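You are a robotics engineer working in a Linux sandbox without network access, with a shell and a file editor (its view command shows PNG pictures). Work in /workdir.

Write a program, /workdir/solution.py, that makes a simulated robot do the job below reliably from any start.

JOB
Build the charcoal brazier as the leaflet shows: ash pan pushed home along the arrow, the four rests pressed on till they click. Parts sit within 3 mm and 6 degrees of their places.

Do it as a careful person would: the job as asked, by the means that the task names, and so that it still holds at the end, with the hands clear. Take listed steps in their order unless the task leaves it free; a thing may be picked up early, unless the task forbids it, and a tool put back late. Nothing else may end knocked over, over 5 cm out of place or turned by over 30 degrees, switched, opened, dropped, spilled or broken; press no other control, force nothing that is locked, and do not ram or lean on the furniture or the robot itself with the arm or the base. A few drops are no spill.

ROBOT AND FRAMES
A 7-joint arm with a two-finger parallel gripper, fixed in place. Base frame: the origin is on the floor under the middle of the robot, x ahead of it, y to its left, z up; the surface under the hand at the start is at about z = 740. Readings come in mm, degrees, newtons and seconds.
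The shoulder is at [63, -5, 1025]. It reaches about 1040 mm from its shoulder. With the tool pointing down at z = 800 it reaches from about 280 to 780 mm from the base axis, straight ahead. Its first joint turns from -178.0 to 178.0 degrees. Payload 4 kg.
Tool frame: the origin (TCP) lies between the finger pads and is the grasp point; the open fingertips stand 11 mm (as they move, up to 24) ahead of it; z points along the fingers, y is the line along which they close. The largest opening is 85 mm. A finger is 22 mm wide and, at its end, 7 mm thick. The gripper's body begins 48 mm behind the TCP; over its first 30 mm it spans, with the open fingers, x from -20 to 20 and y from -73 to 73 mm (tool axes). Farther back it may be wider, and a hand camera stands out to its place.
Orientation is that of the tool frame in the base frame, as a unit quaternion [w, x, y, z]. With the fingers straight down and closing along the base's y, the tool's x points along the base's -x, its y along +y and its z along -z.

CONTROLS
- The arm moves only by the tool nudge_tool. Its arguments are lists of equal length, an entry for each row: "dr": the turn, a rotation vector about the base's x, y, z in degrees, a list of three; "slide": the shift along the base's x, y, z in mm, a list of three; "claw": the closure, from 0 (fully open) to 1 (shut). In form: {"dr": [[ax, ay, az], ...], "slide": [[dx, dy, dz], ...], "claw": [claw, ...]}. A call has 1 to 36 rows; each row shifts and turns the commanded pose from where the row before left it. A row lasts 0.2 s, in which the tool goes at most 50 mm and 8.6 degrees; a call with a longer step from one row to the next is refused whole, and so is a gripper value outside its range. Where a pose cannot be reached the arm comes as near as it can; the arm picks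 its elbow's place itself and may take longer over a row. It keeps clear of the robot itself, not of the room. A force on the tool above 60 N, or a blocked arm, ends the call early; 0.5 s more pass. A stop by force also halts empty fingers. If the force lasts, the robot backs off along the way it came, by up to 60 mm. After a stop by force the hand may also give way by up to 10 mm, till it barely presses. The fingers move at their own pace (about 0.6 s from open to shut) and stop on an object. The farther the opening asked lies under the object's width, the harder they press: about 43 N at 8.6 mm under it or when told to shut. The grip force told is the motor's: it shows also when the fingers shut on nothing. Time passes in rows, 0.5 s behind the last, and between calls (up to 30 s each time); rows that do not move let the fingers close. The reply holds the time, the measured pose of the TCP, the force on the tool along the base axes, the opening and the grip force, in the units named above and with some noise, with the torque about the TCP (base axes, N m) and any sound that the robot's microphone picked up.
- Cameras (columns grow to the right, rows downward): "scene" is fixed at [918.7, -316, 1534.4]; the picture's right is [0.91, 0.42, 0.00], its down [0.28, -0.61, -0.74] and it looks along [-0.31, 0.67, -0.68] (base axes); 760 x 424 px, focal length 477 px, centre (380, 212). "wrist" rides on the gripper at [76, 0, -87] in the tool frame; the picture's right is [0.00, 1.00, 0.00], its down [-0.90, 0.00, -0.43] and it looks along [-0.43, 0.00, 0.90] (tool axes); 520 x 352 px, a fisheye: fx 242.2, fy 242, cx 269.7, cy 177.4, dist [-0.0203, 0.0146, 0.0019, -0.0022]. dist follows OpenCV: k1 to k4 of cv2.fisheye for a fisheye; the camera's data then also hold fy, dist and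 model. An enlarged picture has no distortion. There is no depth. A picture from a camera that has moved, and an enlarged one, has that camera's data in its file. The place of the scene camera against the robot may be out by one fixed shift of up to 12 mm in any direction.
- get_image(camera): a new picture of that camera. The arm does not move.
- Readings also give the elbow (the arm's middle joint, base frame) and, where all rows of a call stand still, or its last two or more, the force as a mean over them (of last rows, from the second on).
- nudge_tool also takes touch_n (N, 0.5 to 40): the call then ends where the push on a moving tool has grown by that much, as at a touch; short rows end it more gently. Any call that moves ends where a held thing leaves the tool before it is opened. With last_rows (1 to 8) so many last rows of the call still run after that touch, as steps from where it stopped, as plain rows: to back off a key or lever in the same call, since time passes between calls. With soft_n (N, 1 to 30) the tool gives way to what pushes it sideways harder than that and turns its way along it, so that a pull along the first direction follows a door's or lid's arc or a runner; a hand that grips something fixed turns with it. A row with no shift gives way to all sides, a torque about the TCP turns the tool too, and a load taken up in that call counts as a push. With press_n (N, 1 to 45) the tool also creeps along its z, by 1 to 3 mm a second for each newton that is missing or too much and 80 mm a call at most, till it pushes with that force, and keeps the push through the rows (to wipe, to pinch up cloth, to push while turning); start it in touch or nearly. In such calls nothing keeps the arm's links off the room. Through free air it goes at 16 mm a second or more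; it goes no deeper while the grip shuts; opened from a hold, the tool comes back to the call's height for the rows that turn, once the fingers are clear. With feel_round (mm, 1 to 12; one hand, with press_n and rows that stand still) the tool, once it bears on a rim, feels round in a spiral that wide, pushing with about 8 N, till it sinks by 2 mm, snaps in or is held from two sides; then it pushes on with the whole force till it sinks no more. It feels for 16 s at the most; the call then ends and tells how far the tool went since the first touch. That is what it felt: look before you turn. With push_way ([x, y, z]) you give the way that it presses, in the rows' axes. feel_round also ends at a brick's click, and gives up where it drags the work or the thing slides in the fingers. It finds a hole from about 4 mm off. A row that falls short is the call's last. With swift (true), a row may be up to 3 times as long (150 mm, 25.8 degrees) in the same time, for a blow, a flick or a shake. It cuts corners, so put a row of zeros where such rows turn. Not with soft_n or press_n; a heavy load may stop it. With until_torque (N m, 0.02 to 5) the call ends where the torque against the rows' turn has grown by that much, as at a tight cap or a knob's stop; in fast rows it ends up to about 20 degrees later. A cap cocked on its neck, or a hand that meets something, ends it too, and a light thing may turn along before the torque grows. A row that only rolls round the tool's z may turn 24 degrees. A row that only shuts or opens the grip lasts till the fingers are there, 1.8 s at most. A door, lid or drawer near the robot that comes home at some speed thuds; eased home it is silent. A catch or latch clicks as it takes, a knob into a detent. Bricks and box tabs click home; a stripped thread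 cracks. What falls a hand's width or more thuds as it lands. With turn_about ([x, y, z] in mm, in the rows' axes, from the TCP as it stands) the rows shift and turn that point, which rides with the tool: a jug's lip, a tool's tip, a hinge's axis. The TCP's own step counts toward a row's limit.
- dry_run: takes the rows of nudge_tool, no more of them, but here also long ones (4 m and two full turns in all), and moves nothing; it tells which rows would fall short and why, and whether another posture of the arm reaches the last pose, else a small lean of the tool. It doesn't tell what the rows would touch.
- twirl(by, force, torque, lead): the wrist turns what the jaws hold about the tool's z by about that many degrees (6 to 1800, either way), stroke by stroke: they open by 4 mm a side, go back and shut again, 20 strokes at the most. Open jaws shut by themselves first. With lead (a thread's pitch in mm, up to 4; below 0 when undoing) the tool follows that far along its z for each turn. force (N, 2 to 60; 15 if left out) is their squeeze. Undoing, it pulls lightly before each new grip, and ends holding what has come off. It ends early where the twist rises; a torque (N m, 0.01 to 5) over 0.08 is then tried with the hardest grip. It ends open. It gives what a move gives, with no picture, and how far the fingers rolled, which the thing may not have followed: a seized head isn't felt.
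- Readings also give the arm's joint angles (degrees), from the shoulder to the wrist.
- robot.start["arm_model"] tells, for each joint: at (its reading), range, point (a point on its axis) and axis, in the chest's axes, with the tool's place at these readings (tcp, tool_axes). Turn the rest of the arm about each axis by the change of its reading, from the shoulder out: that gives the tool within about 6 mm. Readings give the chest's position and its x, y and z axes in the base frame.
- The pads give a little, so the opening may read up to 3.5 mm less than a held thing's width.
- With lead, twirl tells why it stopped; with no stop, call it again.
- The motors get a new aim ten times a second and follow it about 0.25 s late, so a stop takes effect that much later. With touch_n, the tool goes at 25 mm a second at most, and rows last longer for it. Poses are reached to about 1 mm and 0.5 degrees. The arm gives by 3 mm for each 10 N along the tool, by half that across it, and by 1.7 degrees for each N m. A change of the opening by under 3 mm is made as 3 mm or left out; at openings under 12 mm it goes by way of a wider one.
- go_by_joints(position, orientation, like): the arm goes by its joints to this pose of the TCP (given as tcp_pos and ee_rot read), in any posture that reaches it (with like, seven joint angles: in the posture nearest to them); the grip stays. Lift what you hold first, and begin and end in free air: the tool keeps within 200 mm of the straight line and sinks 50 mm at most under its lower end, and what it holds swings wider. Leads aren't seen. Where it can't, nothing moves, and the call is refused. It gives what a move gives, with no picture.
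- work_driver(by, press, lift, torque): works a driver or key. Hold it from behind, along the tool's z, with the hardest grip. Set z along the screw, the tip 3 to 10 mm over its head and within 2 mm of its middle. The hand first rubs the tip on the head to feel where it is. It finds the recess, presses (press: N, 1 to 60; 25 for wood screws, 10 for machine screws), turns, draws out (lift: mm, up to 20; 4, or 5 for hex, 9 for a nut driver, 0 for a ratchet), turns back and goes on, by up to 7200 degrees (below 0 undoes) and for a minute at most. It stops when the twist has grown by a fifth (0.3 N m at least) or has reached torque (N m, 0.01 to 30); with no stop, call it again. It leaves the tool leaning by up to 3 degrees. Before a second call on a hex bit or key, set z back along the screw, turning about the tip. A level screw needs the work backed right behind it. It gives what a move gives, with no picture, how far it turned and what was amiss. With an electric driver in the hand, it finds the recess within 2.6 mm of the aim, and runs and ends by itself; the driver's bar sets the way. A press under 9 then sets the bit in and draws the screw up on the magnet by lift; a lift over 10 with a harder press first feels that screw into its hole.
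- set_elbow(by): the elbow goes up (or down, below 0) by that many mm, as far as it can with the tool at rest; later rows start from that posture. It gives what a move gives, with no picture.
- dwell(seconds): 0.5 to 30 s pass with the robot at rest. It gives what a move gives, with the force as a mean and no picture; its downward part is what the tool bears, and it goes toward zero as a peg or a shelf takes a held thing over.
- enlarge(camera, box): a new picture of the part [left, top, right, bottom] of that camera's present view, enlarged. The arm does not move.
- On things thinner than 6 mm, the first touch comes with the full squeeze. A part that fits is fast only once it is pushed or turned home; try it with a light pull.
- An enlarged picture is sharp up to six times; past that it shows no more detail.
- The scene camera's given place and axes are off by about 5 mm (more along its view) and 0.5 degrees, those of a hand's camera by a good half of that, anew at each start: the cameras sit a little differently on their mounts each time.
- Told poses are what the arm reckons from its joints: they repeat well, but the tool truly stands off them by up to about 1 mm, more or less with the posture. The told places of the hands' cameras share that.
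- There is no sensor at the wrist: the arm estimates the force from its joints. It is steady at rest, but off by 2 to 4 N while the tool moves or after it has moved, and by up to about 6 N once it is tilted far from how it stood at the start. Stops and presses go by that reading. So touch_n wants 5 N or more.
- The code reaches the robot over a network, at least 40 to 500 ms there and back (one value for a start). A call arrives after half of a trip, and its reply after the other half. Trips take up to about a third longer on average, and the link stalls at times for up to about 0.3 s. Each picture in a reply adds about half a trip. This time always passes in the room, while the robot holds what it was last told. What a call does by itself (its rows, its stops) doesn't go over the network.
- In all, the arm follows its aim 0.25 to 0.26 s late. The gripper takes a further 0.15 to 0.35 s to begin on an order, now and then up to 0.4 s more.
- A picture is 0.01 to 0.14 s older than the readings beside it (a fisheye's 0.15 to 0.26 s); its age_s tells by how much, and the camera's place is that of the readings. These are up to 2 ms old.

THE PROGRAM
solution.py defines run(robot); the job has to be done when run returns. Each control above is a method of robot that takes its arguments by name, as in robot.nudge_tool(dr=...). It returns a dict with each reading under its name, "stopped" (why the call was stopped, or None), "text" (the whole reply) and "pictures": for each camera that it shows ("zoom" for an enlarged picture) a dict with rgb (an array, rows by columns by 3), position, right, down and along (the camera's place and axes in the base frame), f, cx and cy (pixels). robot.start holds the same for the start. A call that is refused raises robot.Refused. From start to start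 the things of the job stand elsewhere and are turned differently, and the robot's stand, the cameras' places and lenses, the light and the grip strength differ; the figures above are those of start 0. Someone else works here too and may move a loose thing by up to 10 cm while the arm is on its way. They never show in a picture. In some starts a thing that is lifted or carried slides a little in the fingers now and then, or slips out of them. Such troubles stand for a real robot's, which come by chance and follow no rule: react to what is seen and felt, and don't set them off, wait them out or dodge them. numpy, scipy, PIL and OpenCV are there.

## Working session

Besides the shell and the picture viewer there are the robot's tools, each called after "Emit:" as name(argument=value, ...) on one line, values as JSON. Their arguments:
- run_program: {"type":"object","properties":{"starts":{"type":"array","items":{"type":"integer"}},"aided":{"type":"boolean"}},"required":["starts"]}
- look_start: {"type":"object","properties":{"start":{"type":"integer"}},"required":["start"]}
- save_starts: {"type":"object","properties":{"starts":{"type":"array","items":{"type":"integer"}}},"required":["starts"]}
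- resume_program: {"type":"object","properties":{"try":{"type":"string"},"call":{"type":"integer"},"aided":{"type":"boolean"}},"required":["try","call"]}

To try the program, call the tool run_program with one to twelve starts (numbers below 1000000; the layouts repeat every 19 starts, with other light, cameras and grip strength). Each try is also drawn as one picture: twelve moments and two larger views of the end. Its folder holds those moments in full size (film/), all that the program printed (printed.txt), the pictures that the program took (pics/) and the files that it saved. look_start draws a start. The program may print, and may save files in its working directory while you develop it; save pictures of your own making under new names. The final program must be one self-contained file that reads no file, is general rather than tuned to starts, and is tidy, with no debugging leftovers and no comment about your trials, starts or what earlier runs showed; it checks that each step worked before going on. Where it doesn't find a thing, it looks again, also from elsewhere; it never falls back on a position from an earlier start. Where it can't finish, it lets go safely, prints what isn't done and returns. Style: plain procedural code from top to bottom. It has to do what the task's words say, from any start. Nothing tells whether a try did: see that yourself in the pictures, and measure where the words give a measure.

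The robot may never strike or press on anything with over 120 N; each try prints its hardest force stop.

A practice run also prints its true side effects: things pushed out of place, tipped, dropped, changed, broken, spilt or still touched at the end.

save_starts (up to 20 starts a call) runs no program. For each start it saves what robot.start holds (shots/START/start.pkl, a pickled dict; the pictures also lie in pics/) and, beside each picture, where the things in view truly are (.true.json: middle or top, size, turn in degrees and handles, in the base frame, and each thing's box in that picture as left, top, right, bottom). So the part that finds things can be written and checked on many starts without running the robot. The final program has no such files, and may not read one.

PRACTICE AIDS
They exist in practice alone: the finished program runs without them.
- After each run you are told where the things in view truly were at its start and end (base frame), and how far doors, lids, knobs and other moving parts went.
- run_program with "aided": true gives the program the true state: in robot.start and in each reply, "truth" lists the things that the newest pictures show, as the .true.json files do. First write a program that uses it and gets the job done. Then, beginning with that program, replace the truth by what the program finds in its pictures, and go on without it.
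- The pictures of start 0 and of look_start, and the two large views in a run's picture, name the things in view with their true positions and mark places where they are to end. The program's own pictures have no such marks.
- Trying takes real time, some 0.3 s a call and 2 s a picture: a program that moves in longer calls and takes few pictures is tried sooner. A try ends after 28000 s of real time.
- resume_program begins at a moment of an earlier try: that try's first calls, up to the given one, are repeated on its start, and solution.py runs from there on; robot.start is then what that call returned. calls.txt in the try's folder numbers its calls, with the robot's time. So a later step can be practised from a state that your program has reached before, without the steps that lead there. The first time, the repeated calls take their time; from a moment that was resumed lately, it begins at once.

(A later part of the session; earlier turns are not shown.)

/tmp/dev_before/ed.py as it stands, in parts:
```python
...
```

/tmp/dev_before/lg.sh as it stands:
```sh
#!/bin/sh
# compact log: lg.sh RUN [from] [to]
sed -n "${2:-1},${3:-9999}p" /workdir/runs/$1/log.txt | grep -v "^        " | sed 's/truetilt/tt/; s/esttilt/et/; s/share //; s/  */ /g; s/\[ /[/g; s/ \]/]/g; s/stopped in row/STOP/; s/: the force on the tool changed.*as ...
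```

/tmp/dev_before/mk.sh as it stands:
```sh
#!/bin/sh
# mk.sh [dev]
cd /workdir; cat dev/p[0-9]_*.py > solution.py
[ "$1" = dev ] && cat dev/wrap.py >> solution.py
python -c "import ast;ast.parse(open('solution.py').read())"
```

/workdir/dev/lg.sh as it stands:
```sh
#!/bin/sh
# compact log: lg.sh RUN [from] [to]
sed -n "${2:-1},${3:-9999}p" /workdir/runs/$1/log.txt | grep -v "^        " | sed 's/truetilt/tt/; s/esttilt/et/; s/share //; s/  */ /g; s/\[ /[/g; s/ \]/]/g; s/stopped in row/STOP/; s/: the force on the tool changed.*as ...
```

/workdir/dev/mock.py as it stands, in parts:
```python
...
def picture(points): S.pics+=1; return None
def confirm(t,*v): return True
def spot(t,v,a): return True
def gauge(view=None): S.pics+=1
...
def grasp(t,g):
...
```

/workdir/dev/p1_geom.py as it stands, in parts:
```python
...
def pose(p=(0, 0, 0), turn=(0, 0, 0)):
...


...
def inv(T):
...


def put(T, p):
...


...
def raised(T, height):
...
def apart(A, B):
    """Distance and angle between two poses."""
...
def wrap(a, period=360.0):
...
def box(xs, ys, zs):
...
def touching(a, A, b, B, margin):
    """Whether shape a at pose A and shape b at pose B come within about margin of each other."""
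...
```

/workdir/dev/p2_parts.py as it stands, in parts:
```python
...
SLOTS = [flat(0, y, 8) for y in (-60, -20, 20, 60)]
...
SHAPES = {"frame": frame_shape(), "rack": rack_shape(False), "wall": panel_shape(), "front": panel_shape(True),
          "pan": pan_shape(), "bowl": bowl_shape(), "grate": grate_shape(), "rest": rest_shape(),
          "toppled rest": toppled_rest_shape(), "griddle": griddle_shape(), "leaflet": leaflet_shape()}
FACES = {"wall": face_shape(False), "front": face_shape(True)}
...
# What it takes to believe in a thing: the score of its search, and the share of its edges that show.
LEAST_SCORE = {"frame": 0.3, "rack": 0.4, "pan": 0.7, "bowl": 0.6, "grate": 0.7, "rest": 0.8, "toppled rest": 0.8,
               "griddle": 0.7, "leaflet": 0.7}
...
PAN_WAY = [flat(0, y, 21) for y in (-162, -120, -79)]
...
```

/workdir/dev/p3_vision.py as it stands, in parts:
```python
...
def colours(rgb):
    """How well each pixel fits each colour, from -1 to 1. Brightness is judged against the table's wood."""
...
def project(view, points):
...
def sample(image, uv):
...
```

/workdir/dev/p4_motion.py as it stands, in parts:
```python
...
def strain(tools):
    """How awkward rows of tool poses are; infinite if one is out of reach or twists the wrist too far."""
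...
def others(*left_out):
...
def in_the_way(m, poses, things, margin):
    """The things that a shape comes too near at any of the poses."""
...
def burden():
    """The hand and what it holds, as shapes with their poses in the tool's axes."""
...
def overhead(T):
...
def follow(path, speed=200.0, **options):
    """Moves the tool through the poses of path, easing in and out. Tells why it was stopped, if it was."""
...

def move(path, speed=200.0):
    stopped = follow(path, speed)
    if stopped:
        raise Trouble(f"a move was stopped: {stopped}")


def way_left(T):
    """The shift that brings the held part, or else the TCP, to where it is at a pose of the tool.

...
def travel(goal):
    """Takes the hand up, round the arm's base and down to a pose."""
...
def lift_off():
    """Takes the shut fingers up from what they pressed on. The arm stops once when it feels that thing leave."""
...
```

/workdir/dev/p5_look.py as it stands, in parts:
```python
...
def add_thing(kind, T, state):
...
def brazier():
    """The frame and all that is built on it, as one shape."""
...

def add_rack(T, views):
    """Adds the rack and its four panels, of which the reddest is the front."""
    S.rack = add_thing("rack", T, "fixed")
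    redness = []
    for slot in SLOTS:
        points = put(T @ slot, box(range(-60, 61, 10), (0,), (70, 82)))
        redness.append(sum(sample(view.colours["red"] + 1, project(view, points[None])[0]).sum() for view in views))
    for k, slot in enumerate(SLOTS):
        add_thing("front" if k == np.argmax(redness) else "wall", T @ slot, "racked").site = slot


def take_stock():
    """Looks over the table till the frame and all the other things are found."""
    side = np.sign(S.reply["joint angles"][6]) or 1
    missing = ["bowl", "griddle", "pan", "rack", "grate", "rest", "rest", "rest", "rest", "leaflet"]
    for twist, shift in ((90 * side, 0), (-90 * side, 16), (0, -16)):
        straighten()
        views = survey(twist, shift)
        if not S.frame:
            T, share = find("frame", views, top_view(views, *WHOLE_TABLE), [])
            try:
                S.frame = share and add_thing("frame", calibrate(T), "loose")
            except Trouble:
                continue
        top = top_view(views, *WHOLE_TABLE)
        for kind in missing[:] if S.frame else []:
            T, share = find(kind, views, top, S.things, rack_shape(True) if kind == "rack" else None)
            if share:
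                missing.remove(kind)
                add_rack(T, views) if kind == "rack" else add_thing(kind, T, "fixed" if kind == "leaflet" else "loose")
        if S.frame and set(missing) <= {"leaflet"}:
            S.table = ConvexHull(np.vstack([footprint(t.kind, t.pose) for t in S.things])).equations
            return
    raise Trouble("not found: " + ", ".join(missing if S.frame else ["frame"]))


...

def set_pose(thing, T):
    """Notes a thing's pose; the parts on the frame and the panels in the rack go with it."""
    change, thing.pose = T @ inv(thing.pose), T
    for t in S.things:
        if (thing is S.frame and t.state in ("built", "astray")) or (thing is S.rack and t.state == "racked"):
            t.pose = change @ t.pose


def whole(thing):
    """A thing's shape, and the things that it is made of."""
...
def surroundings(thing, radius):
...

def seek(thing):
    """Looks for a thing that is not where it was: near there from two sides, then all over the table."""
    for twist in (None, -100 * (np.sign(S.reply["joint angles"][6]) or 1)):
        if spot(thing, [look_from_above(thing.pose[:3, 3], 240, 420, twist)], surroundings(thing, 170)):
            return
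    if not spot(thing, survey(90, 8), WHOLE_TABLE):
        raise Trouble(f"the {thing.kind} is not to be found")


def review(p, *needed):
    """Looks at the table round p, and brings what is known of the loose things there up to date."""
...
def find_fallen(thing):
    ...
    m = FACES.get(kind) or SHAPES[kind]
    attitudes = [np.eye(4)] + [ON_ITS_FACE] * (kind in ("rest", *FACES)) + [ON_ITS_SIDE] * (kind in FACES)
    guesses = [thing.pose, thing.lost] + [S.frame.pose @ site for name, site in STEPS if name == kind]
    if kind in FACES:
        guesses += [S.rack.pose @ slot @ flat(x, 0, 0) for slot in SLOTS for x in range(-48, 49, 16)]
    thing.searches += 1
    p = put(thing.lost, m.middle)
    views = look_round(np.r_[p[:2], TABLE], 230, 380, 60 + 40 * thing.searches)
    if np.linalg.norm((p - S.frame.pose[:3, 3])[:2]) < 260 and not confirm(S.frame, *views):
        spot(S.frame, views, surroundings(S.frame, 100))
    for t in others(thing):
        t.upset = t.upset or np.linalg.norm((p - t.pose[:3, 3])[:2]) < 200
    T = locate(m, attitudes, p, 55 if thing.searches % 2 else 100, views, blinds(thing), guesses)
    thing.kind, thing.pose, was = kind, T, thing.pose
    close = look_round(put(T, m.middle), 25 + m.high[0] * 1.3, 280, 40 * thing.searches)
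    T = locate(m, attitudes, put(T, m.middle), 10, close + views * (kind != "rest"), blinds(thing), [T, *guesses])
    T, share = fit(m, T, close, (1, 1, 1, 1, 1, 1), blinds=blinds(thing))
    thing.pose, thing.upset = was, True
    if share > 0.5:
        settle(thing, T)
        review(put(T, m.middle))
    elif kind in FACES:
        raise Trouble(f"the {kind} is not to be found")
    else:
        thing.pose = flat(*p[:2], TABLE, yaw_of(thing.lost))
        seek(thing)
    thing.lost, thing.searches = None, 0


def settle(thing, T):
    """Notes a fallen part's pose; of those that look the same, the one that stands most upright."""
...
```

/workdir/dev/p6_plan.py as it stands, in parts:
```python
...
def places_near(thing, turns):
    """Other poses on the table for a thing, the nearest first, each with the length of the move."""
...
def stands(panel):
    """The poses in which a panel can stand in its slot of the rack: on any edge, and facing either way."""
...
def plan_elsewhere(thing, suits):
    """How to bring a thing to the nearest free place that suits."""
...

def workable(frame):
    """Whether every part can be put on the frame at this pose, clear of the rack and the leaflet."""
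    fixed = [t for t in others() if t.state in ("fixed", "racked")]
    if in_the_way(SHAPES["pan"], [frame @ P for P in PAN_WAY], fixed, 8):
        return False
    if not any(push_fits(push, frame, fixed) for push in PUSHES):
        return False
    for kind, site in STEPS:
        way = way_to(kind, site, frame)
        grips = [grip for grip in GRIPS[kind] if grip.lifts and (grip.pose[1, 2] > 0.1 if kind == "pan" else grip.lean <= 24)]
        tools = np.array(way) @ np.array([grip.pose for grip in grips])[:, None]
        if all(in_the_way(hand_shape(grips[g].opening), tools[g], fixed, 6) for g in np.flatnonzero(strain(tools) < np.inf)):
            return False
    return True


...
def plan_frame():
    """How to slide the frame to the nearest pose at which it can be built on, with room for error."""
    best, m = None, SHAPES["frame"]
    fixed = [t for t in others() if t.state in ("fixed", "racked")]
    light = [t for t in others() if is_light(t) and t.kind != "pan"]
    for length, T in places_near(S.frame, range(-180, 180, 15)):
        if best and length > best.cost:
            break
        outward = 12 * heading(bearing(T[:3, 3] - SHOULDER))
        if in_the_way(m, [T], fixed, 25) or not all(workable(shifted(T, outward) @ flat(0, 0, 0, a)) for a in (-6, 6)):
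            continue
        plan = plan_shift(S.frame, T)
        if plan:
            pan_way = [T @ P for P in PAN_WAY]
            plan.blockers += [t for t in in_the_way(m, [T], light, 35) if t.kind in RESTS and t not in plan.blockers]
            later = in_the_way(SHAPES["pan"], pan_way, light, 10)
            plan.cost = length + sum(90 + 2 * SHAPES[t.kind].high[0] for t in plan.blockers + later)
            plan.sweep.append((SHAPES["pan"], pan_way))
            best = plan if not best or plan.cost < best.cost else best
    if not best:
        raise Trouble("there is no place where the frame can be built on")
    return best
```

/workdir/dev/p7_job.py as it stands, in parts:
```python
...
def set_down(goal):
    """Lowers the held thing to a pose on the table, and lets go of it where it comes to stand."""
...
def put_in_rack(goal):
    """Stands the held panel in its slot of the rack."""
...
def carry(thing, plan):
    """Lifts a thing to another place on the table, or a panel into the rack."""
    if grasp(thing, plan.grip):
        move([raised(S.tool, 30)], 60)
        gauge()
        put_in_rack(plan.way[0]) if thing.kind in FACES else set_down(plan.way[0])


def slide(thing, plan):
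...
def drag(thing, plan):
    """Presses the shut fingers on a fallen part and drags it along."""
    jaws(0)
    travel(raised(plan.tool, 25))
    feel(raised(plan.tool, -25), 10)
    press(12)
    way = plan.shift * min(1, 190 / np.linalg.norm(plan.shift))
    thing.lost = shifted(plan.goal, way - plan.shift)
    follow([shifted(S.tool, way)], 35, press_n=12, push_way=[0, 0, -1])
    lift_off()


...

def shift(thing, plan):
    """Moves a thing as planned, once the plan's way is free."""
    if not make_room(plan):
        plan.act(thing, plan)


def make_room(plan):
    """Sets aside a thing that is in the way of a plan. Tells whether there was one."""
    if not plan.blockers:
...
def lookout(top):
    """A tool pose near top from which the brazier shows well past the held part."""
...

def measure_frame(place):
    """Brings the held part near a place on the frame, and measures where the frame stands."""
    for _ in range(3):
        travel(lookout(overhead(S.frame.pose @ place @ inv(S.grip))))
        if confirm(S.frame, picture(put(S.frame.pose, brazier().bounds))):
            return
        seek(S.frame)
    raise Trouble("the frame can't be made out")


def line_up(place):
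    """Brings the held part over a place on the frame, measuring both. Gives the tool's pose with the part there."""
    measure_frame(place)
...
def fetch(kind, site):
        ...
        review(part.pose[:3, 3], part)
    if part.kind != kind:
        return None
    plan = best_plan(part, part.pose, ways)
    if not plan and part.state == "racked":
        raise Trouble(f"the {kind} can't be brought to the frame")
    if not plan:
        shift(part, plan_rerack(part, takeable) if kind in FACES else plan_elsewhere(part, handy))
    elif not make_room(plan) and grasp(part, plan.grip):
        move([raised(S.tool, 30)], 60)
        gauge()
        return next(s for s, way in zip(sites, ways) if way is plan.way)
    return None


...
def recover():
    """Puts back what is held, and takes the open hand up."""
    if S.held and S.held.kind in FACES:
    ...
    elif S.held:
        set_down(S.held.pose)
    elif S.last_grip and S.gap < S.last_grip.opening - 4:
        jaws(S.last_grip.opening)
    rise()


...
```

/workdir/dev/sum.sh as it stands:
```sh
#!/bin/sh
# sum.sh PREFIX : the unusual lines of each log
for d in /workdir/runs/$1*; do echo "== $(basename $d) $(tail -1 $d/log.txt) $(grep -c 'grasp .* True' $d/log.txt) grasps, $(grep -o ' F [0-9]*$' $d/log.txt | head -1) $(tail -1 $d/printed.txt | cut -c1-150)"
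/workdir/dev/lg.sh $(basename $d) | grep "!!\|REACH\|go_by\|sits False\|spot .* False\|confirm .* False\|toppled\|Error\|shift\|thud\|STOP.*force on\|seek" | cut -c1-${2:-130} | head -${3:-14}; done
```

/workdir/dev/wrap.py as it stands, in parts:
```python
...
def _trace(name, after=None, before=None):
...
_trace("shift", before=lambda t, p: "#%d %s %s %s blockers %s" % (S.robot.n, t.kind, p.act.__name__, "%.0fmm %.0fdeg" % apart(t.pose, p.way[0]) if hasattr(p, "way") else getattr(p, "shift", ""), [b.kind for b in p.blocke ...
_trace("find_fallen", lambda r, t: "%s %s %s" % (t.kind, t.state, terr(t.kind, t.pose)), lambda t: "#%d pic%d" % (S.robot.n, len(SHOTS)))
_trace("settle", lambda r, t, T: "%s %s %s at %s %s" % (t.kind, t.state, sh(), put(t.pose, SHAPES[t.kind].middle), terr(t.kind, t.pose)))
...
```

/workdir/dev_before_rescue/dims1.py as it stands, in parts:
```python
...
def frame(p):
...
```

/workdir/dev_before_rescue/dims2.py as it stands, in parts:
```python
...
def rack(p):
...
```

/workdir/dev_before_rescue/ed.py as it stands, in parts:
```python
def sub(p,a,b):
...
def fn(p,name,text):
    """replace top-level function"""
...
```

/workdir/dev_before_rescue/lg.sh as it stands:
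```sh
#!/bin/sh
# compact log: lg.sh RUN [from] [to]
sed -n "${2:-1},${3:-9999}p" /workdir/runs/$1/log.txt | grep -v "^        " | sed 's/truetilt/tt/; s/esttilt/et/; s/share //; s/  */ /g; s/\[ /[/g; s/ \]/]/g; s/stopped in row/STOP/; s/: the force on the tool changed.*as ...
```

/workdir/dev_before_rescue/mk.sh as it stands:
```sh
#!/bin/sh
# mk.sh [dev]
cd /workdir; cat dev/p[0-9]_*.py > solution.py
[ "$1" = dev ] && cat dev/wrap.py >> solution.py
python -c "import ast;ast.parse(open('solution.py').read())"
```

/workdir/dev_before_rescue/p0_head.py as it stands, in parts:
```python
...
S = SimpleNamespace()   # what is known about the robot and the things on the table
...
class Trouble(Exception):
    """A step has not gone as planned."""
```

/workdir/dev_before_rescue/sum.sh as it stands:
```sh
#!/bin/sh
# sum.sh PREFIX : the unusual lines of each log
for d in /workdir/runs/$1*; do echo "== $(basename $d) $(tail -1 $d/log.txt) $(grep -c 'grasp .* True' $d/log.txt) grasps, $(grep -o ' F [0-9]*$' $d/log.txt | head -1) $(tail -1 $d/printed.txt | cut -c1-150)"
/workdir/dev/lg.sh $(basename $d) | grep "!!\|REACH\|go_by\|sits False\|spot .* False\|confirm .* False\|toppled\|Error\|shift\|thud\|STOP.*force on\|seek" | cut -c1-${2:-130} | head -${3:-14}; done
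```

```bash
cd /workdir; cp -r dev /tmp/dev_bak_$(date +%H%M) 2>/dev/null; mkdir -p bak; tar czf bak/p_$(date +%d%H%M).tgz dev/p[0-9]_*.py; cat > /tmp/e1.py <<'EOF'
exec(open('/workdir/dev/ed.py').read())
fn(4,'move','''
def move(path, speed=200.0):
    stopped = follow(path, speed)
    if stopped and "left the tool" in stopped and not S.held:   # the arm has felt the last thing it touched go
        stopped = follow(path[np.argmin([apart(S.tool, T)[0] for T in path]):], speed)
    if stopped:
        raise Trouble(f"a move was stopped: {stopped}")
''')
fn(4,'lift_off','')
sub(7,'    lift_off()\n','    move([raised(S.tool, 40)], 20)\n')
fn(5,'set_pose','''
def set_pose(thing, T):
    """Notes a thing's pose; the parts put on the frame and the panels in the rack go with it."""
    change, thing.pose = T @ inv(thing.pose), T
    for t in S.things:
        on_frame = t.state == "built" or (t.state == "astray" and not t.upset)
        if (thing is S.frame and on_frame) or (thing is S.rack and t.state == "racked"):
            t.pose = change @ t.pose
''')
sub(2,'LEAST_SCORE = {"frame": 0.3,','LEAST_SCORE = {"frame": 0.2,')
sub(5,'''def seek(thing):
''','''def refind(thing, *views):
    """Measures a thing in pictures, or else searches them for it. Tells whether it shows."""
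    return confirm(thing, *views) or spot(thing, views, surroundings(thing, 110))


def seek(thing):
''')
sub(5,'''    if np.linalg.norm((p - S.frame.pose[:3, 3])[:2]) < 260 and not confirm(S.frame, *views):
        spot(S.frame, views, surroundings(S.frame, 100))
    for t in others(thing):
        t.upset = t.upset or np.linalg.norm((p - t.pose[:3, 3])[:2]) < 200
''','''    frame_hidden = np.linalg.norm((p - S.frame.pose[:3, 3])[:2]) < 260 and not refind(S.frame, *views)
    for t in others(thing):
        t.upset = t.upset or np.linalg.norm((p - t.pose[:3, 3])[:2]) < 200
''')
sub(5,'''        settle(thing, T)
        review(put(T, m.middle))
''','''        settle(thing, T)
        if frame_hidden:
            refind(S.frame, *views, *close)
        review(put(T, m.middle))
''')
fn(7,'measure_frame','''
def measure_frame(place):
    """Brings the held part near a place on the frame, and measures where the frame stands."""
    for _ in range(4):
        travel(lookout(overhead(S.frame.pose @ place @ inv(S.grip))))
        view = picture(put(S.frame.pose, brazier().bounds))
        if confirm(S.frame, view):
            return
        if not spot(S.frame, [view], surroundings(S.frame, 110)):
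            seek(S.frame)
    raise Trouble("the frame can't be made out")
''')
sub(7,'''        gauge()
        put_in_rack(plan.way[0]) if thing.kind in FACES else set_down(plan.way[0])
''','''        gauge()
        (put_in_rack if thing.kind in FACES else set_down)(plan.way[0])
''')
fn(7,'shift','''
def shift(thing, plan):
    """Moves a thing as planned, once the plan's way is free."""
    if plan.blockers:
        make_room(plan, plan.way[0] if thing is S.frame else S.frame.pose)
    else:
        plan.act(thing, plan)
''')
fn(7,'make_room','''
def make_room(plan, frame):
    """Sets aside a thing that is in the way of a plan, to where it won't be in the pan's way into the frame either."""
    thing = plan.blockers[0]
    sweep = plan.sweep + [(SHAPES["pan"], [frame @ P for P in PAN_WAY])]

    def clear(T):
        return not any(touching(SHAPES[thing.kind], T, m, P, 38) for m, poses in sweep for P in poses)

    review(thing.pose[:3, 3], thing)
    aside = plan_elsewhere(thing, clear)
    if aside.blockers:
        raise Trouble(f"the {thing.kind} can't be set aside")
    aside.act(thing, aside)
''')
sub(6,'''            plan.sweep.append((SHAPES["pan"], pan_way))
''','')
sub(6,'''            pan_way = [T @ P for P in PAN_WAY]
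''','')
sub(6,'later = in_the_way(SHAPES["pan"], pan_way, light, 10)','later = in_the_way(SHAPES["pan"], [T @ P for P in PAN_WAY], light, 10)')
sub(7,'''    elif not make_room(plan) and grasp(part, plan.grip):
''','''    elif plan.blockers:
        make_room(plan, S.frame.pose)
    elif grasp(part, plan.grip):
''')
sub(7,'''        set_down(S.held.pose)
''','''        set_down(S.held.pose if S.held.state == "loose" else free_place())
''')
sub(6,'''def workable(frame):''','''def free_place():
    """The nearest free pose on the table at which the held thing can be set down."""
    for _, T in places_near(S.held, (0, 60, -60)):
        tool = T @ inv(S.grip)
        if strain([tool]) < np.inf and not any(in_the_way(m, [tool @ G], others(), 25) for m, G in burden()):
            return T
    return S.held.pose


def workable(frame):''')
sub(5,'''                add_rack(T, views) if kind == "rack" else add_thing(kind, T, "fixed" if kind == "leaflet" else "loose")
''','''                add_thing(kind, T, "fixed" if kind in ("rack", "leaflet") else "loose")
                if kind == "rack":
                    add_panels(S.things[-1], views)
''')
fn(5,'add_rack','''
def add_panels(rack, views):
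    """Adds the rack's four panels, of which the reddest is the front."""
    S.rack, redness = rack, []
    for slot in SLOTS:
        points = put(rack.pose @ slot, box(range(-60, 61, 10), (0,), (70, 82)))
        redness.append(sum(sample(view.colours["red"] + 1, project(view, points[None])[0]).sum() for view in views))
    for k, slot in enumerate(SLOTS):
        add_thing("front" if k == np.argmax(redness) else "wall", rack.pose @ slot, "racked").site = slot
''')
EOF
python /tmp/e1.py; dev/mk.sh dev; export OMP_NUM_THREADS=1; (python dev/mock.py "range(0,19,2)" > /tmp/m0.txt 2>&1 & python dev/mock.py "range(1,19,2)" > /tmp/m1.txt 2>&1; wait); cat /tmp/m0.txt /tmp/m1.txt | cut -c1-330
```

```text
Trying again: there is no better place for the pan
The brazier is built.
L 0 robot 466s calls 241 pics 89 cpu 30s grid/36 [slide frame 25 30°] fram wall/24 wall/24 wall fron pan/8 bowl/24 grat/12 rest/12 rest/24 rest/12 rest grid/24 {('wall', 'hand-griddle'): 4, ('bowl', 'hand-bowl'): 1, ('griddle', 'hand-griddle'): 4}
The brazier is built.
L 2 robot 412s calls 208 pics 80 cpu 2s wall wall wall/12 fron pan/8 bowl grat rest/12 rest rest rest/12 grid {('bowl', 'hand-bowl'): 1, ('griddle', 'hand-griddle'): 4}
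The brazier is built.
L 4 robot 440s calls 224 pics 83 cpu 8s [slide frame 50 45°] fram/12 wall/12 wall wall/24 fron pan/8 bowl grat rest/12 rest rest rest/12 grid {('bowl', 'hand-bowl'): 1, ('griddle', 'hand-griddle'): 4}
The brazier is built.
L 6 robot 427s calls 222 pics 83 cpu 3s [slide frame 25 30°] fram wall/24 wall wall/12 fron pan/8 bowl/12 grat rest/24 rest/12 rest rest/24 grid {('-', 'j7'): 1, ('bowl', 'hand-bowl'): 1, ('griddle', 'hand-griddle'): 4}
The brazier is built.
L 8 robot 430s calls 225 pics 85 cpu 3s wall wall wall fron rest/12 pan/8 bowl grat rest rest rest rest grid {('bowl', 'hand-bowl'): 1, ('griddle', 'hand-griddle'): 4}
The brazier is built.
L 10 robot 465s calls 239 pics 87 cpu 17s rest [slide frame 100 0°] fram/12 wall wall wall fron pan/8 bowl grat rest rest rest rest/12 grid {('bowl', 'hand-bowl'): 1, ('griddle', 'hand-griddle'): 4}
The brazier is built.
L 12 robot 500s calls 260 pics 91 cpu 20s [slide frame 125 60°] fram/12 wall wall wall fron grat/12 pan/8 [slide bowl 100 0°] bowl/36 bowl/24 grat/12 rest rest/12 rest/12 rest grid {('bowl', 'hand-bowl'): 1, ('griddle', 'hand-griddle'): 4}
Trying again: there is no better place for the pan
The brazier is built.
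L 14 robot 475s calls 244 pics 89 cpu 37s grat/12 [slide frame 125 30°] fram wall wall wall fron pan/8 bowl/24 grat/12 rest rest rest/12 rest/24 grid {('-', 'j7'): 1, ('bowl', 'hand-bowl'): 1, ('griddle', 'hand-griddle'): 4}
The brazier is built.
L 16 robot 431s calls 222 pics 83 cpu 4s [slide frame 25 30°] fram/12 wall/12 wall wall/12 fron pan/8 bowl/12 grat/12 rest/12 rest/12 rest rest/12 grid/12 {('bowl', 'hand-bowl'): 1, ('griddle', 'hand-griddle'): 4}
The brazier is built.
L 18 robot 399s calls 208 pics 80 cpu 2s wall wall wall fron pan/8 bowl grat rest rest rest rest/12 grid {('bowl', 'hand-bowl'): 1, ('griddle', 'hand-griddle'): 4}
The brazier is built.
L 1 robot 453s calls 236 pics 86 cpu 3s [slide frame 25 30°] fram/12 wall/12 wall wall/24 fron pan/8 [slide bowl 75 0°] bowl/24 bowl/12 grat rest/12 rest rest rest/12 grid/12 {('bowl', 'hand-bowl'): 1, ('griddle', 'hand-griddle'): 4}
The brazier is built.
L 3 robot 448s calls 236 pics 86 cpu 4s [slide frame 50 45°] fram/24 wall/12 wall wall/12 fron pan/8 [slide bowl 25 0°] bowl/12 bowl/24 grat rest/12 rest rest rest/12 grid {('bowl', 'hand-bowl'): 1, ('griddle', 'hand-griddle'): 4}
The brazier is built.
L 5 robot 420s calls 220 pics 83 cpu 2s wall/24 wall wall fron pan/8 [slide bowl 25 0°] bowl/24 bowl/36 grat rest/12 rest/12 rest rest grid {('bowl', 'hand-bowl'): 1, ('griddle', 'hand-griddle'): 4}
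The brazier is built.
L 7 robot 425s calls 221 pics 83 cpu 2s [slide frame 50 0°] fram wall wall wall fron pan/8 bowl/12 grat/12 rest rest rest rest grid/12 {('bowl', 'hand-bowl'): 1, ('griddle', 'hand-griddle'): 4}
The brazier is built.
L 9 robot 462s calls 240 pics 88 cpu 3s wall wall wall fron [carry pan 25 0°] pan [carry pan 25 45°] pan/8 pan/8 bowl grat rest rest rest rest grid {('bowl', 'hand-bowl'): 1, ('griddle', 'hand-griddle'): 4}
The brazier is built.
L 11 robot 497s calls 258 pics 91 cpu 14s pan/26 [slide frame 75 45°] fram wall wall wall fron [carry pan 0 45°] pan/26 pan/26 bowl grat/24 rest rest rest/12 rest/12 grid/36 {('wall', 'hand-pan'): 7, ('bowl', 'hand-bowl'): 1, ('griddle', 'hand-griddle'): 4}
The brazier is built.
L 13 robot 422s calls 224 pics 84 cpu 2s wall wall wall fron [carry pan 0 45°] pan pan/8 bowl/12 grat rest rest rest rest grid {('bowl', 'hand-bowl'): 1, ('griddle', 'hand-griddle'): 4}
The brazier is built.
L 15 robot 460s calls 239 pics 87 cpu 27s grid/12 [slide frame 50 30°] fram/12 wall/12 wall/12 wall fron pan/8 bowl/24 grat rest/12 rest/12 rest/12 rest/12 grid/12 {('wall', 'hand-griddle'): 4, ('bowl', 'hand-bowl'): 1, ('griddle', 'hand-griddle'): 4}
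The brazier is built.
L 17 robot 483s calls 256 pics 91 cpu 22s rest rest [slide frame 50 45°] fram wall/12 wall wall/12 fron pan/8 bowl/12 grat rest/12 rest rest rest/12 grid {('bowl', 'hand-bowl'): 1, ('griddle', 'hand-griddle'): 4}
```

```bash
cd /workdir; cat >> dev/wrap.py <<'EOF'
EOF
python - <<'EOF'
s=open('/workdir/dev/wrap.py').read()
s=s.replace('_trace("find_fallen"','_trace("make_room", before=lambda p, f: "#%d %s" % (S.robot.n, [b.kind for b in p.blockers]))\n_trace("find_fallen"')
open('/workdir/dev/wrap.py','w').write(s)
EOF
sed -i 's/\\|shift\\|/\\|shift\\|make_room\\|settle\\|/' dev/sum.sh; dev/mk.sh dev
```

```text
(no output)
```

Emit:
run_program(starts=[69,70,71,72,73,74,75,76], aided=true)

```text
start 69: the program ran to its end; ended at 669 s after 449 calls; force stops 0; side effects: none; picture: runs/044_start69/film.png
truly, at the start (base frame, mm): brazier frame middle [431.0, 574.0, 803.0], turned 108.0 degrees; brazier front middle [94.0, 490.0, 793.0], turned -45.0 degrees; brazier wall middle [122.0, 518.0, 793.0], turned -45.0 degrees; brazier wall middle [153.0, 549.0, 793.0], turned -45.0 degrees; brazier wall middle [181.0, 578.0, 793.0], turned -45.0 degrees; ash pan middle [354.0, 271.0, 757.0], turned 138.0 degrees; fire bowl middle [359.0, 862.0, 775.0], turned 52.0 degrees; fire grate middle [538.0, 373.0, 756.0], turned -163.0 degrees; round griddle middle [737.0, 169.0, 760.0], turned -54.0 degrees; griddle rest middle [155.0, 675.0, 755.0], turned -79.0 degrees; griddle rest middle [246.0, 386.0, 755.0], turned -151.0 degrees; griddle rest middle [66.0, 702.0, 755.0], turned 31.0 degrees; griddle rest middle [546.0, 235.0, 755.0], turned -51.0 degrees
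truly, at the end (base frame, mm): brazier frame middle [374.0, 463.0, 803.0], turned 47.0 degrees; brazier front middle [429.0, 412.0, 803.0], turned -133.0 degrees; brazier wall middle [324.0, 407.0, 803.0], turned -43.0 degrees; ash pan middle [393.0, 444.0, 775.0], turned 47.0 degrees; fire bowl middle [374.0, 464.0, 836.0], turned 47.0 degrees; fire grate middle [375.0, 464.0, 820.0], turned -133.0 degrees; round griddle middle [374.0, 465.0, 894.0], turned 47.0 degrees; griddle rest middle [378.0, 357.0, 868.0], turned -92.0 degrees; griddle rest middle [480.0, 467.0, 868.0], turned 165.0 degrees; griddle rest middle [268.0, 458.0, 868.0], turned 18.0 degrees; griddle rest middle [369.0, 569.0, 868.0], turned -63.0 degrees
Trying again: there is no better place for the pan
The brazier is built.

start 70: the program ran to its end; ended at 589 s after 394 calls; force stops 0; side effects: none; picture: runs/044_start70/film.png
truly, at the start (base frame, mm): brazier frame middle [530.0, 91.0, 803.0], turned -70.0 degrees; brazier front middle [263.0, 280.0, 793.0], turned -90.0 degrees; brazier wall middle [303.0, 280.0, 793.0], turned -90.0 degrees; brazier wall middle [347.0, 280.0, 793.0], turned -90.0 degrees; brazier wall middle [387.0, 280.0, 793.0], turned -90.0 degrees; ash pan middle [304.0, 63.0, 757.0], turned -41.0 degrees; fire bowl middle [623.0, 385.0, 775.0], turned -40.0 degrees; fire grate middle [310.0, -108.0, 756.0], turned 113.0 degrees; round griddle middle [490.0, -334.0, 760.0], turned 18.0 degrees; griddle rest middle [260.0, 430.0, 755.0], turned -31.0 degrees; griddle rest middle [414.0, 496.0, 755.0], turned 19.0 degrees; griddle rest middle [465.0, 528.0, 755.0], turned 65.0 degrees; griddle rest middle [471.0, -111.0, 755.0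], turned 174.0 degrees
truly, at the end (base frame, mm): brazier frame middle [530.0, 91.0, 803.0], turned -70.0 degrees; brazier front middle [460.0, 65.0, 803.0], turned -70.0 degrees; brazier wall middle [504.0, 161.0, 803.0], turned -160.0 degrees; ash pan middle [505.0, 82.0, 775.0], turned -70.0 degrees; fire bowl middle [531.0, 92.0, 836.0], turned -70.0 degrees; round griddle middle [532.0, 91.0, 894.0], turned 110.0 degrees; griddle rest middle [486.0, -5.0, 868.0], turned -51.0 degrees; griddle rest middle [575.0, 187.0, 868.0], turned 4.0 degrees; griddle rest middle [434.0, 135.0, 868.0], turned 53.0 degrees; griddle rest middle [627.0, 47.0, 868.0], turned 151.0 degrees; charcoal brazier leaflet middle [789.0, -148.0, 873.0], turned -86.0 degrees
The brazier is built.

start 71: the program ran to its end; ended at 757 s after 482 calls; force stops 0; side effects: none; picture: runs/044_start71/film.png
truly, at the start (base frame, mm): brazier frame middle [340.0, 335.0, 803.0], turned -133.0 degrees; brazier front middle [165.0, 419.0, 793.0], turned -45.0 degrees; brazier wall middle [193.0, 448.0, 793.0], turned -45.0 degrees; brazier wall middle [224.0, 479.0, 793.0], turned -45.0 degrees; brazier wall middle [252.0, 507.0, 793.0], turned -45.0 degrees; ash pan middle [453.0, 166.0, 757.0], turned 51.0 degrees; fire bowl middle [568.0, 606.0, 775.0], turned 113.0 degrees; fire grate middle [575.0, 331.0, 756.0], turned -157.0 degrees; round griddle middle [699.0, 125.0, 760.0], turned 44.0 degrees; griddle rest middle [153.0, 597.0, 755.0], turned -54.0 degrees; griddle rest middle [376.0, 662.0, 755.0], turned -57.0 degrees; griddle rest middle [134.0, 777.0, 755.0], turned 47.0 degrees; griddle rest middle [574.0, -17.0, 755.0], turned -94.0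 degrees
truly, at the end (base frame, mm): brazier frame middle [414.0, 316.0, 803.0], turned -178.0 degrees; brazier wall middle [417.0, 242.0, 803.0], turned -178.0 degrees; brazier wall middle [489.0, 320.0, 803.0], turned -88.0 degrees; ash pan middle [412.0, 343.0, 775.0], turned -178.0 degrees; fire bowl middle [414.0, 315.0, 836.0], turned -178.0 degrees; round griddle middle [414.0, 316.0, 894.0], turned -177.0 degrees; griddle rest middle [342.0, 239.0, 868.0], turned -50.0 degrees; griddle rest middle [486.0, 394.0, 868.0], turned -54.0 degrees; griddle rest middle [336.0, 388.0, 868.0], turned 47.0 degrees; griddle rest middle [492.0, 244.0, 868.0], turned -93.0 degrees
Trying again: the front does not go into its place
The brazier is built.

start 72: the program ran to its end; ended at 658 s after 420 calls; force stops 0; side effects: none; picture: runs/044_start72/film.png
truly, at the start (base frame, mm): brazier frame middle [437.0, 544.0, 803.0], turned -35.0 degrees; brazier front middle [129.0, 525.0, 793.0], turned -45.0 degrees; brazier wall middle [158.0, 554.0, 793.0], turned -45.0 degrees; brazier wall middle [189.0, 585.0, 793.0], turned -45.0 degrees; brazier wall middle [217.0, 613.0, 793.0], turned -45.0 degrees; ash pan middle [292.0, 362.0, 757.0], turned -159.0 degrees; fire bowl middle [349.0, 770.0, 775.0], turned 129.0 degrees; fire grate middle [594.0, 130.0, 756.0], turned -12.0 degrees; round griddle middle [621.0, 376.0, 760.0], turned -47.0 degrees; griddle rest middle [48.0, 617.0, 755.0], turned -169.0 degrees; griddle rest middle [267.0, 518.0, 755.0], turned 93.0 degrees; griddle rest middle [130.0, 750.0, 755.0], turned -50.0 degrees; griddle rest middle [423.0, 283.0, 755.0], turned -161.0 degrees
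truly, at the end (base frame, mm): brazier frame middle [438.0, 494.0, 803.0], turned -66.0 degrees; brazier front middle [370.0, 464.0, 803.0], turned -65.0 degrees; brazier wall middle [407.0, 563.0, 803.0], turned -156.0 degrees; ash pan middle [414.0, 484.0, 775.0], turned -65.0 degrees; fire bowl middle [438.0, 494.0, 836.0], turned 115.0 degrees; round griddle middle [437.0, 494.0, 894.0], turned -66.0 degrees; griddle rest middle [475.0, 593.0, 868.0], turned 160.0 degrees; griddle rest middle [401.0, 395.0, 868.0], turned 58.0 degrees; griddle rest middle [339.0, 531.0, 868.0], turned -57.0 degrees; griddle rest middle [537.0, 457.0, 868.0], turned -172.0 degrees
Trying again: there is no better place for the pan
The brazier is built.

start 73: the program ran to its end; ended at 873 s after 478 calls; force stops 0; side effects: none; picture: runs/044_start73/film.png
truly, at the start (base frame, mm): brazier frame middle [568.0, 410.0, 803.0], turned -46.0 degrees; brazier front middle [200.0, 384.0, 793.0], turned -45.0 degrees; brazier wall middle [228.0, 412.0, 793.0], turned -45.0 degrees; brazier wall middle [259.0, 443.0, 793.0], turned -45.0 degrees; brazier wall middle [287.0, 472.0, 793.0], turned -45.0 degrees; ash pan middle [463.0, 228.0, 757.0], turned 5.0 degrees; fire bowl middle [462.0, 653.0, 775.0], turned 75.0 degrees; fire grate middle [719.0, 242.0, 756.0], turned 57.0 degrees; round griddle middle [825.0, 84.0, 760.0], turned 144.0 degrees; griddle rest middle [50.0, 569.0, 755.0], turned 141.0 degrees; griddle rest middle [387.0, 509.0, 755.0], turned 88.0 degrees; griddle rest middle [155.0, 704.0, 755.0], turned -62.0 degrees; griddle rest middle [630.0, -58.0, 755.0], turned 5.0 degrees
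truly, at the end (base frame, mm): brazier frame middle [534.0, 409.0, 803.0], turned -21.0 degrees; brazier wall middle [465.0, 437.0, 803.0], turned -111.0 degrees; ash pan middle [525.0, 384.0, 775.0], turned -21.0 degrees; fire bowl middle [534.0, 411.0, 836.0], turned 159.0 degrees; round griddle middle [533.0, 411.0, 894.0], turned 159.0 degrees; griddle rest middle [438.0, 366.0, 868.0], turned 143.0 degrees; griddle rest middle [631.0, 452.0, 868.0], turned 97.0 degrees; griddle rest middle [491.0, 506.0, 868.0], turned -53.0 degrees; griddle rest middle [577.0, 312.0, 868.0], turned 14.0 degrees
Trying again: the pan has left the fingers
Trying again: the grate has slid too far in the fingers
The brazier is built.

start 74: the program ran to its end; ended at 634 s after 440 calls; force stops 0; side effects: none; picture: runs/044_start74/film.png
truly, at the start (base frame, mm): brazier frame middle [589.0, 366.0, 803.0], turned 60.0 degrees; brazier front middle [271.0, 313.0, 793.0], turned -45.0 degrees; brazier wall middle [299.0, 342.0, 793.0], turned -45.0 degrees; brazier wall middle [330.0, 373.0, 793.0], turned -45.0 degrees; brazier wall middle [358.0, 401.0, 793.0], turned -45.0 degrees; ash pan middle [477.0, 163.0, 757.0], turned -92.0 degrees; fire bowl middle [447.0, 620.0, 775.0], turned 157.0 degrees; fire grate middle [678.0, 208.0, 756.0], turned -29.0 degrees; round griddle middle [795.0, 10.0, 760.0], turned -127.0 degrees; griddle rest middle [432.0, 312.0, 755.0], turned -61.0 degrees; griddle rest middle [387.0, 453.0, 755.0], turned 130.0 degrees; griddle rest middle [194.0, 502.0, 755.0], turned 83.0 degrees; griddle rest middle [545.0, 50.0, 755.0], turned -80.0 degrees
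truly, at the end (base frame, mm): brazier frame middle [536.0, 382.0, 803.0], turned 18.0 degrees; brazier front middle [560.0, 311.0, 803.0], turned -162.0 degrees; ash pan middle [544.0, 356.0, 775.0], turned 18.0 degrees; fire bowl middle [538.0, 381.0, 836.0], turned -162.0 degrees; round griddle middle [538.0, 381.0, 894.0], turned -162.0 degrees; griddle rest middle [631.0, 334.0, 868.0], turned -72.0 degrees; griddle rest middle [488.0, 287.0, 868.0], turned 120.0 degrees; griddle rest middle [584.0, 476.0, 868.0], turned 70.0 degrees; griddle rest middle [442.0, 430.0, 868.0], turned -92.0 degrees
The brazier is built.

start 75: the program ran to its end; ended at 678 s after 384 calls; force stops 0; side effects: none; picture: runs/044_start75/film.png
truly, at the start (base frame, mm): brazier frame middle [542.0, -44.0, 803.0], turned -90.0 degrees; brazier front middle [313.0, 230.0, 793.0], turned -90.0 degrees; brazier wall middle [353.0, 230.0, 793.0], turned -90.0 degrees; brazier wall middle [397.0, 230.0, 793.0], turned -90.0 degrees; brazier wall middle [437.0, 230.0, 793.0], turned -90.0 degrees; ash pan middle [353.0, -15.0, 757.0], turned 9.0 degrees; fire bowl middle [683.0, 253.0, 775.0], turned -96.0 degrees; fire grate middle [351.0, -362.0, 756.0], turned -166.0 degrees; round griddle middle [544.0, -372.0, 760.0], turned -99.0 degrees; griddle rest middle [505.0, 514.0, 755.0], turned 103.0 degrees; griddle rest middle [552.0, 291.0, 755.0], turned 70.0 degrees; griddle rest middle [430.0, 382.0, 755.0], turned -88.0 degrees; griddle rest middle [377.0, -524.0, 755.0], turned 164.0 degrees; charcoal brazier leaflet middle [857.0, -230.0, 873.0], turned -92.0 degrees
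truly, at the end (base frame, mm): brazier frame middle [542.0, -44.0, 803.0], turned -90.0 degrees; brazier front middle [467.0, -45.0, 803.0], turned -90.0 degrees; brazier wall middle [541.0, 31.0, 803.0], turned -180.0 degrees; ash pan middle [515.0, -45.0, 775.0], turned -90.0 degrees; fire bowl middle [542.0, -44.0, 836.0], turned -90.0 degrees; fire grate middle [542.0, -44.0, 820.0], turned -90.0 degrees; round griddle middle [542.0, -44.0, 894.0], turned -89.0 degrees; griddle rest middle [467.0, -119.0, 868.0], turned 105.0 degrees; griddle rest middle [616.0, 32.0, 868.0], turned 69.0 degrees; griddle rest middle [466.0, 31.0, 868.0], turned -86.0 degrees; griddle rest middle [617.0, -118.0, 868.0], turned 166.0 degrees; charcoal brazier leaflet middle [857.0, -230.0, 873.0], turned -92.0 degrees
The brazier is built.

start 76: the program ran to its end; ended at 634 s after 407 calls; force stops 0; side effects: none; picture: runs/044_start76/film.png
truly, at the start (base frame, mm): brazier frame middle [604.0, 405.0, 803.0], turned -129.0 degrees; brazier front middle [236.0, 419.0, 793.0], turned -45.0 degrees; brazier wall middle [264.0, 448.0, 793.0], turned -45.0 degrees; brazier wall middle [295.0, 479.0, 793.0], turned -45.0 degrees; brazier wall middle [323.0, 507.0, 793.0], turned -45.0 degrees; ash pan middle [436.0, 265.0, 757.0], turned -163.0 degrees; fire bowl middle [486.0, 707.0, 775.0], turned 108.0 degrees; fire grate middle [675.0, 38.0, 756.0], turned 53.0 degrees; round griddle middle [761.0, 220.0, 760.0], turned -64.0 degrees; griddle rest middle [279.0, 682.0, 755.0], turned 168.0 degrees; griddle rest middle [228.0, 644.0, 755.0], turned -14.0 degrees; griddle rest middle [434.0, 497.0, 755.0], turned -117.0 degrees; griddle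 rest middle [558.0, 94.0, 755.0], turned 9.0 degrees
truly, at the end (base frame, mm): brazier frame middle [617.0, 372.0, 803.0], turned -104.0 degrees; brazier wall middle [689.0, 352.0, 803.0], turned -104.0 degrees; brazier wall middle [599.0, 299.0, 803.0], turned 166.0 degrees; ash pan middle [591.0, 380.0, 775.0], turned -104.0 degrees; fire bowl middle [616.0, 372.0, 836.0], turned 75.0 degrees; round griddle middle [616.0, 372.0, 894.0], turned -105.0 degrees; griddle rest middle [562.0, 463.0, 868.0], turned 154.0 degrees; griddle rest middle [525.0, 318.0, 868.0], turned -27.0 degrees; griddle rest middle [708.0, 426.0, 868.0], turned -131.0 degrees; griddle rest middle [671.0, 281.0, 868.0], turned -4.0 degrees
Trying again: there is no better place for the pan
The brazier is built.
```

```bash
cd /workdir; ls runs/044_start73; dev/sum.sh 044 150 20
```

```text
calls.txt
film
film.png
log.txt
pics
printed.txt
shots.pkl
solution.py
== 044_start69   669 END 15 grasps,  F 35 The brazier is built.
 52 shift #27 frame slide 125mm 75deg blockers ['pan']
 52 make_room #27 ['pan']
 74 !! plan_elsewhere #30 there is no better place for the pan
 78 shift #33 frame slide 125mm 60deg blockers []
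 122 seek #52
 269 make_room #166 ['grate']
 372 shift #234 bowl slide 100mm 0deg blockers []
 395 seek #248
== 044_start70   588 END 13 grasps,  F 31 The brazier is built.
 207 shift #134 pan carry 0mm 45deg blockers []
 433 confirm rest False pic58 [0.54] err [0. 0.7 -1.2] yaw -0.0 tt 0 et 0.0
 472 confirm rest False pic63 [0.54] err [0.7 -0.9 -1.2] yaw -0.0 tt 0 et 0.0
== 044_start71   756 END 15 grasps,  F 36 The brazier is built.
 56 shift #27 frame slide 75mm 45deg blockers ['pan']
 56 make_room #27 ['pan']
 108 shift #51 frame slide 75mm 45deg blockers []
 136 seek #67
 306 !! install #187 the front does not go into its place
 380 spot pan False pic47 [] err [0.9 0.2 0.5] yaw -0.6 tt 0 et 0.0
 380 seek #235
== 044_start72   658 END 14 grasps,  F 30 The brazier is built.
 56 shift #27 frame slide 75mm 15deg blockers ['pan']
 56 make_room #27 ['pan']
 81 !! plan_elsewhere #30 there is no better place for the pan
 85 shift #33 frame slide 50mm 30deg blockers ['griddle']
 85 make_room #33 ['griddle']
 144 shift #57 frame slide 50mm 30deg blockers []
 167 seek #71
== 044_start73   872 END 15 grasps,  F 22 The brazier is built.
 11 #3 go_by_joints [150.1, -20.5, 142.6, 82.2, 12.4, 81.6, -148.8] -> [1.1, 17.9, 3.3, 81.4, -0.7, 80.9, -138.9] None
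 82 shift #30 frame slide 25mm 30deg blockers []
 110 seek #43
 325 !! move #166 the pan has left the fingers
 362 settle pan loose pic39 0.87 at [458. 228.4 757.5] err [-0. 1.4 0.5] yaw 0.2 tt 0 et 0.0
 536 !! install #284 the grate has slid too far in the fingers
 564 spot grate False pic61 [] err [68.6 -26.8 -0.] yaw -0.2 tt 0 et 0.0
 564 seek #299
 677 confirm rest False pic75 [0.5] err [-1.8 -0.3 -1.2] yaw -0.0 tt 0 et 0.0
== 044_start74   634 END 15 grasps,  F 35 The brazier is built.
 53 shift #27 frame slide 50mm 45deg blockers ['rest', 'rest']
 53 make_room #27 ['rest', 'rest']
 102 shift #51 frame slide 50mm 45deg blockers ['rest']
 102 make_room #51 ['rest']
 142 shift #75 frame slide 50mm 45deg blockers []
 166 seek #90
 458 confirm rest False pic60 [0.52] err [-0.9 -2.2 -1.2] yaw 0.0 tt 0 et 0.0
== 044_start75   677 END 12 grasps,  F 29 The brazier is built.
 251 spot pan False pic30 [] err [-9.4 97.7 0.5] yaw -0.2 tt 0 et 0.0
 251 seek #139
== 044_start76   634 END 13 grasps,  F 0 The brazier is built.
 54 shift #27 frame slide 100mm 15deg blockers ['pan']
 54 make_room #27 ['pan']
 73 !! plan_elsewhere #30 there is no better place for the pan
 77 shift #33 frame slide 25mm 30deg blockers ['griddle']
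 77 make_room #33 ['griddle']
 110 shift #45 frame slide 25mm 30deg blockers []
 131 seek #58
 518 confirm rest False pic67 [0.49] err [-1.7 -0.2 -1.3] yaw -0.0 tt 0 et 0.0
```

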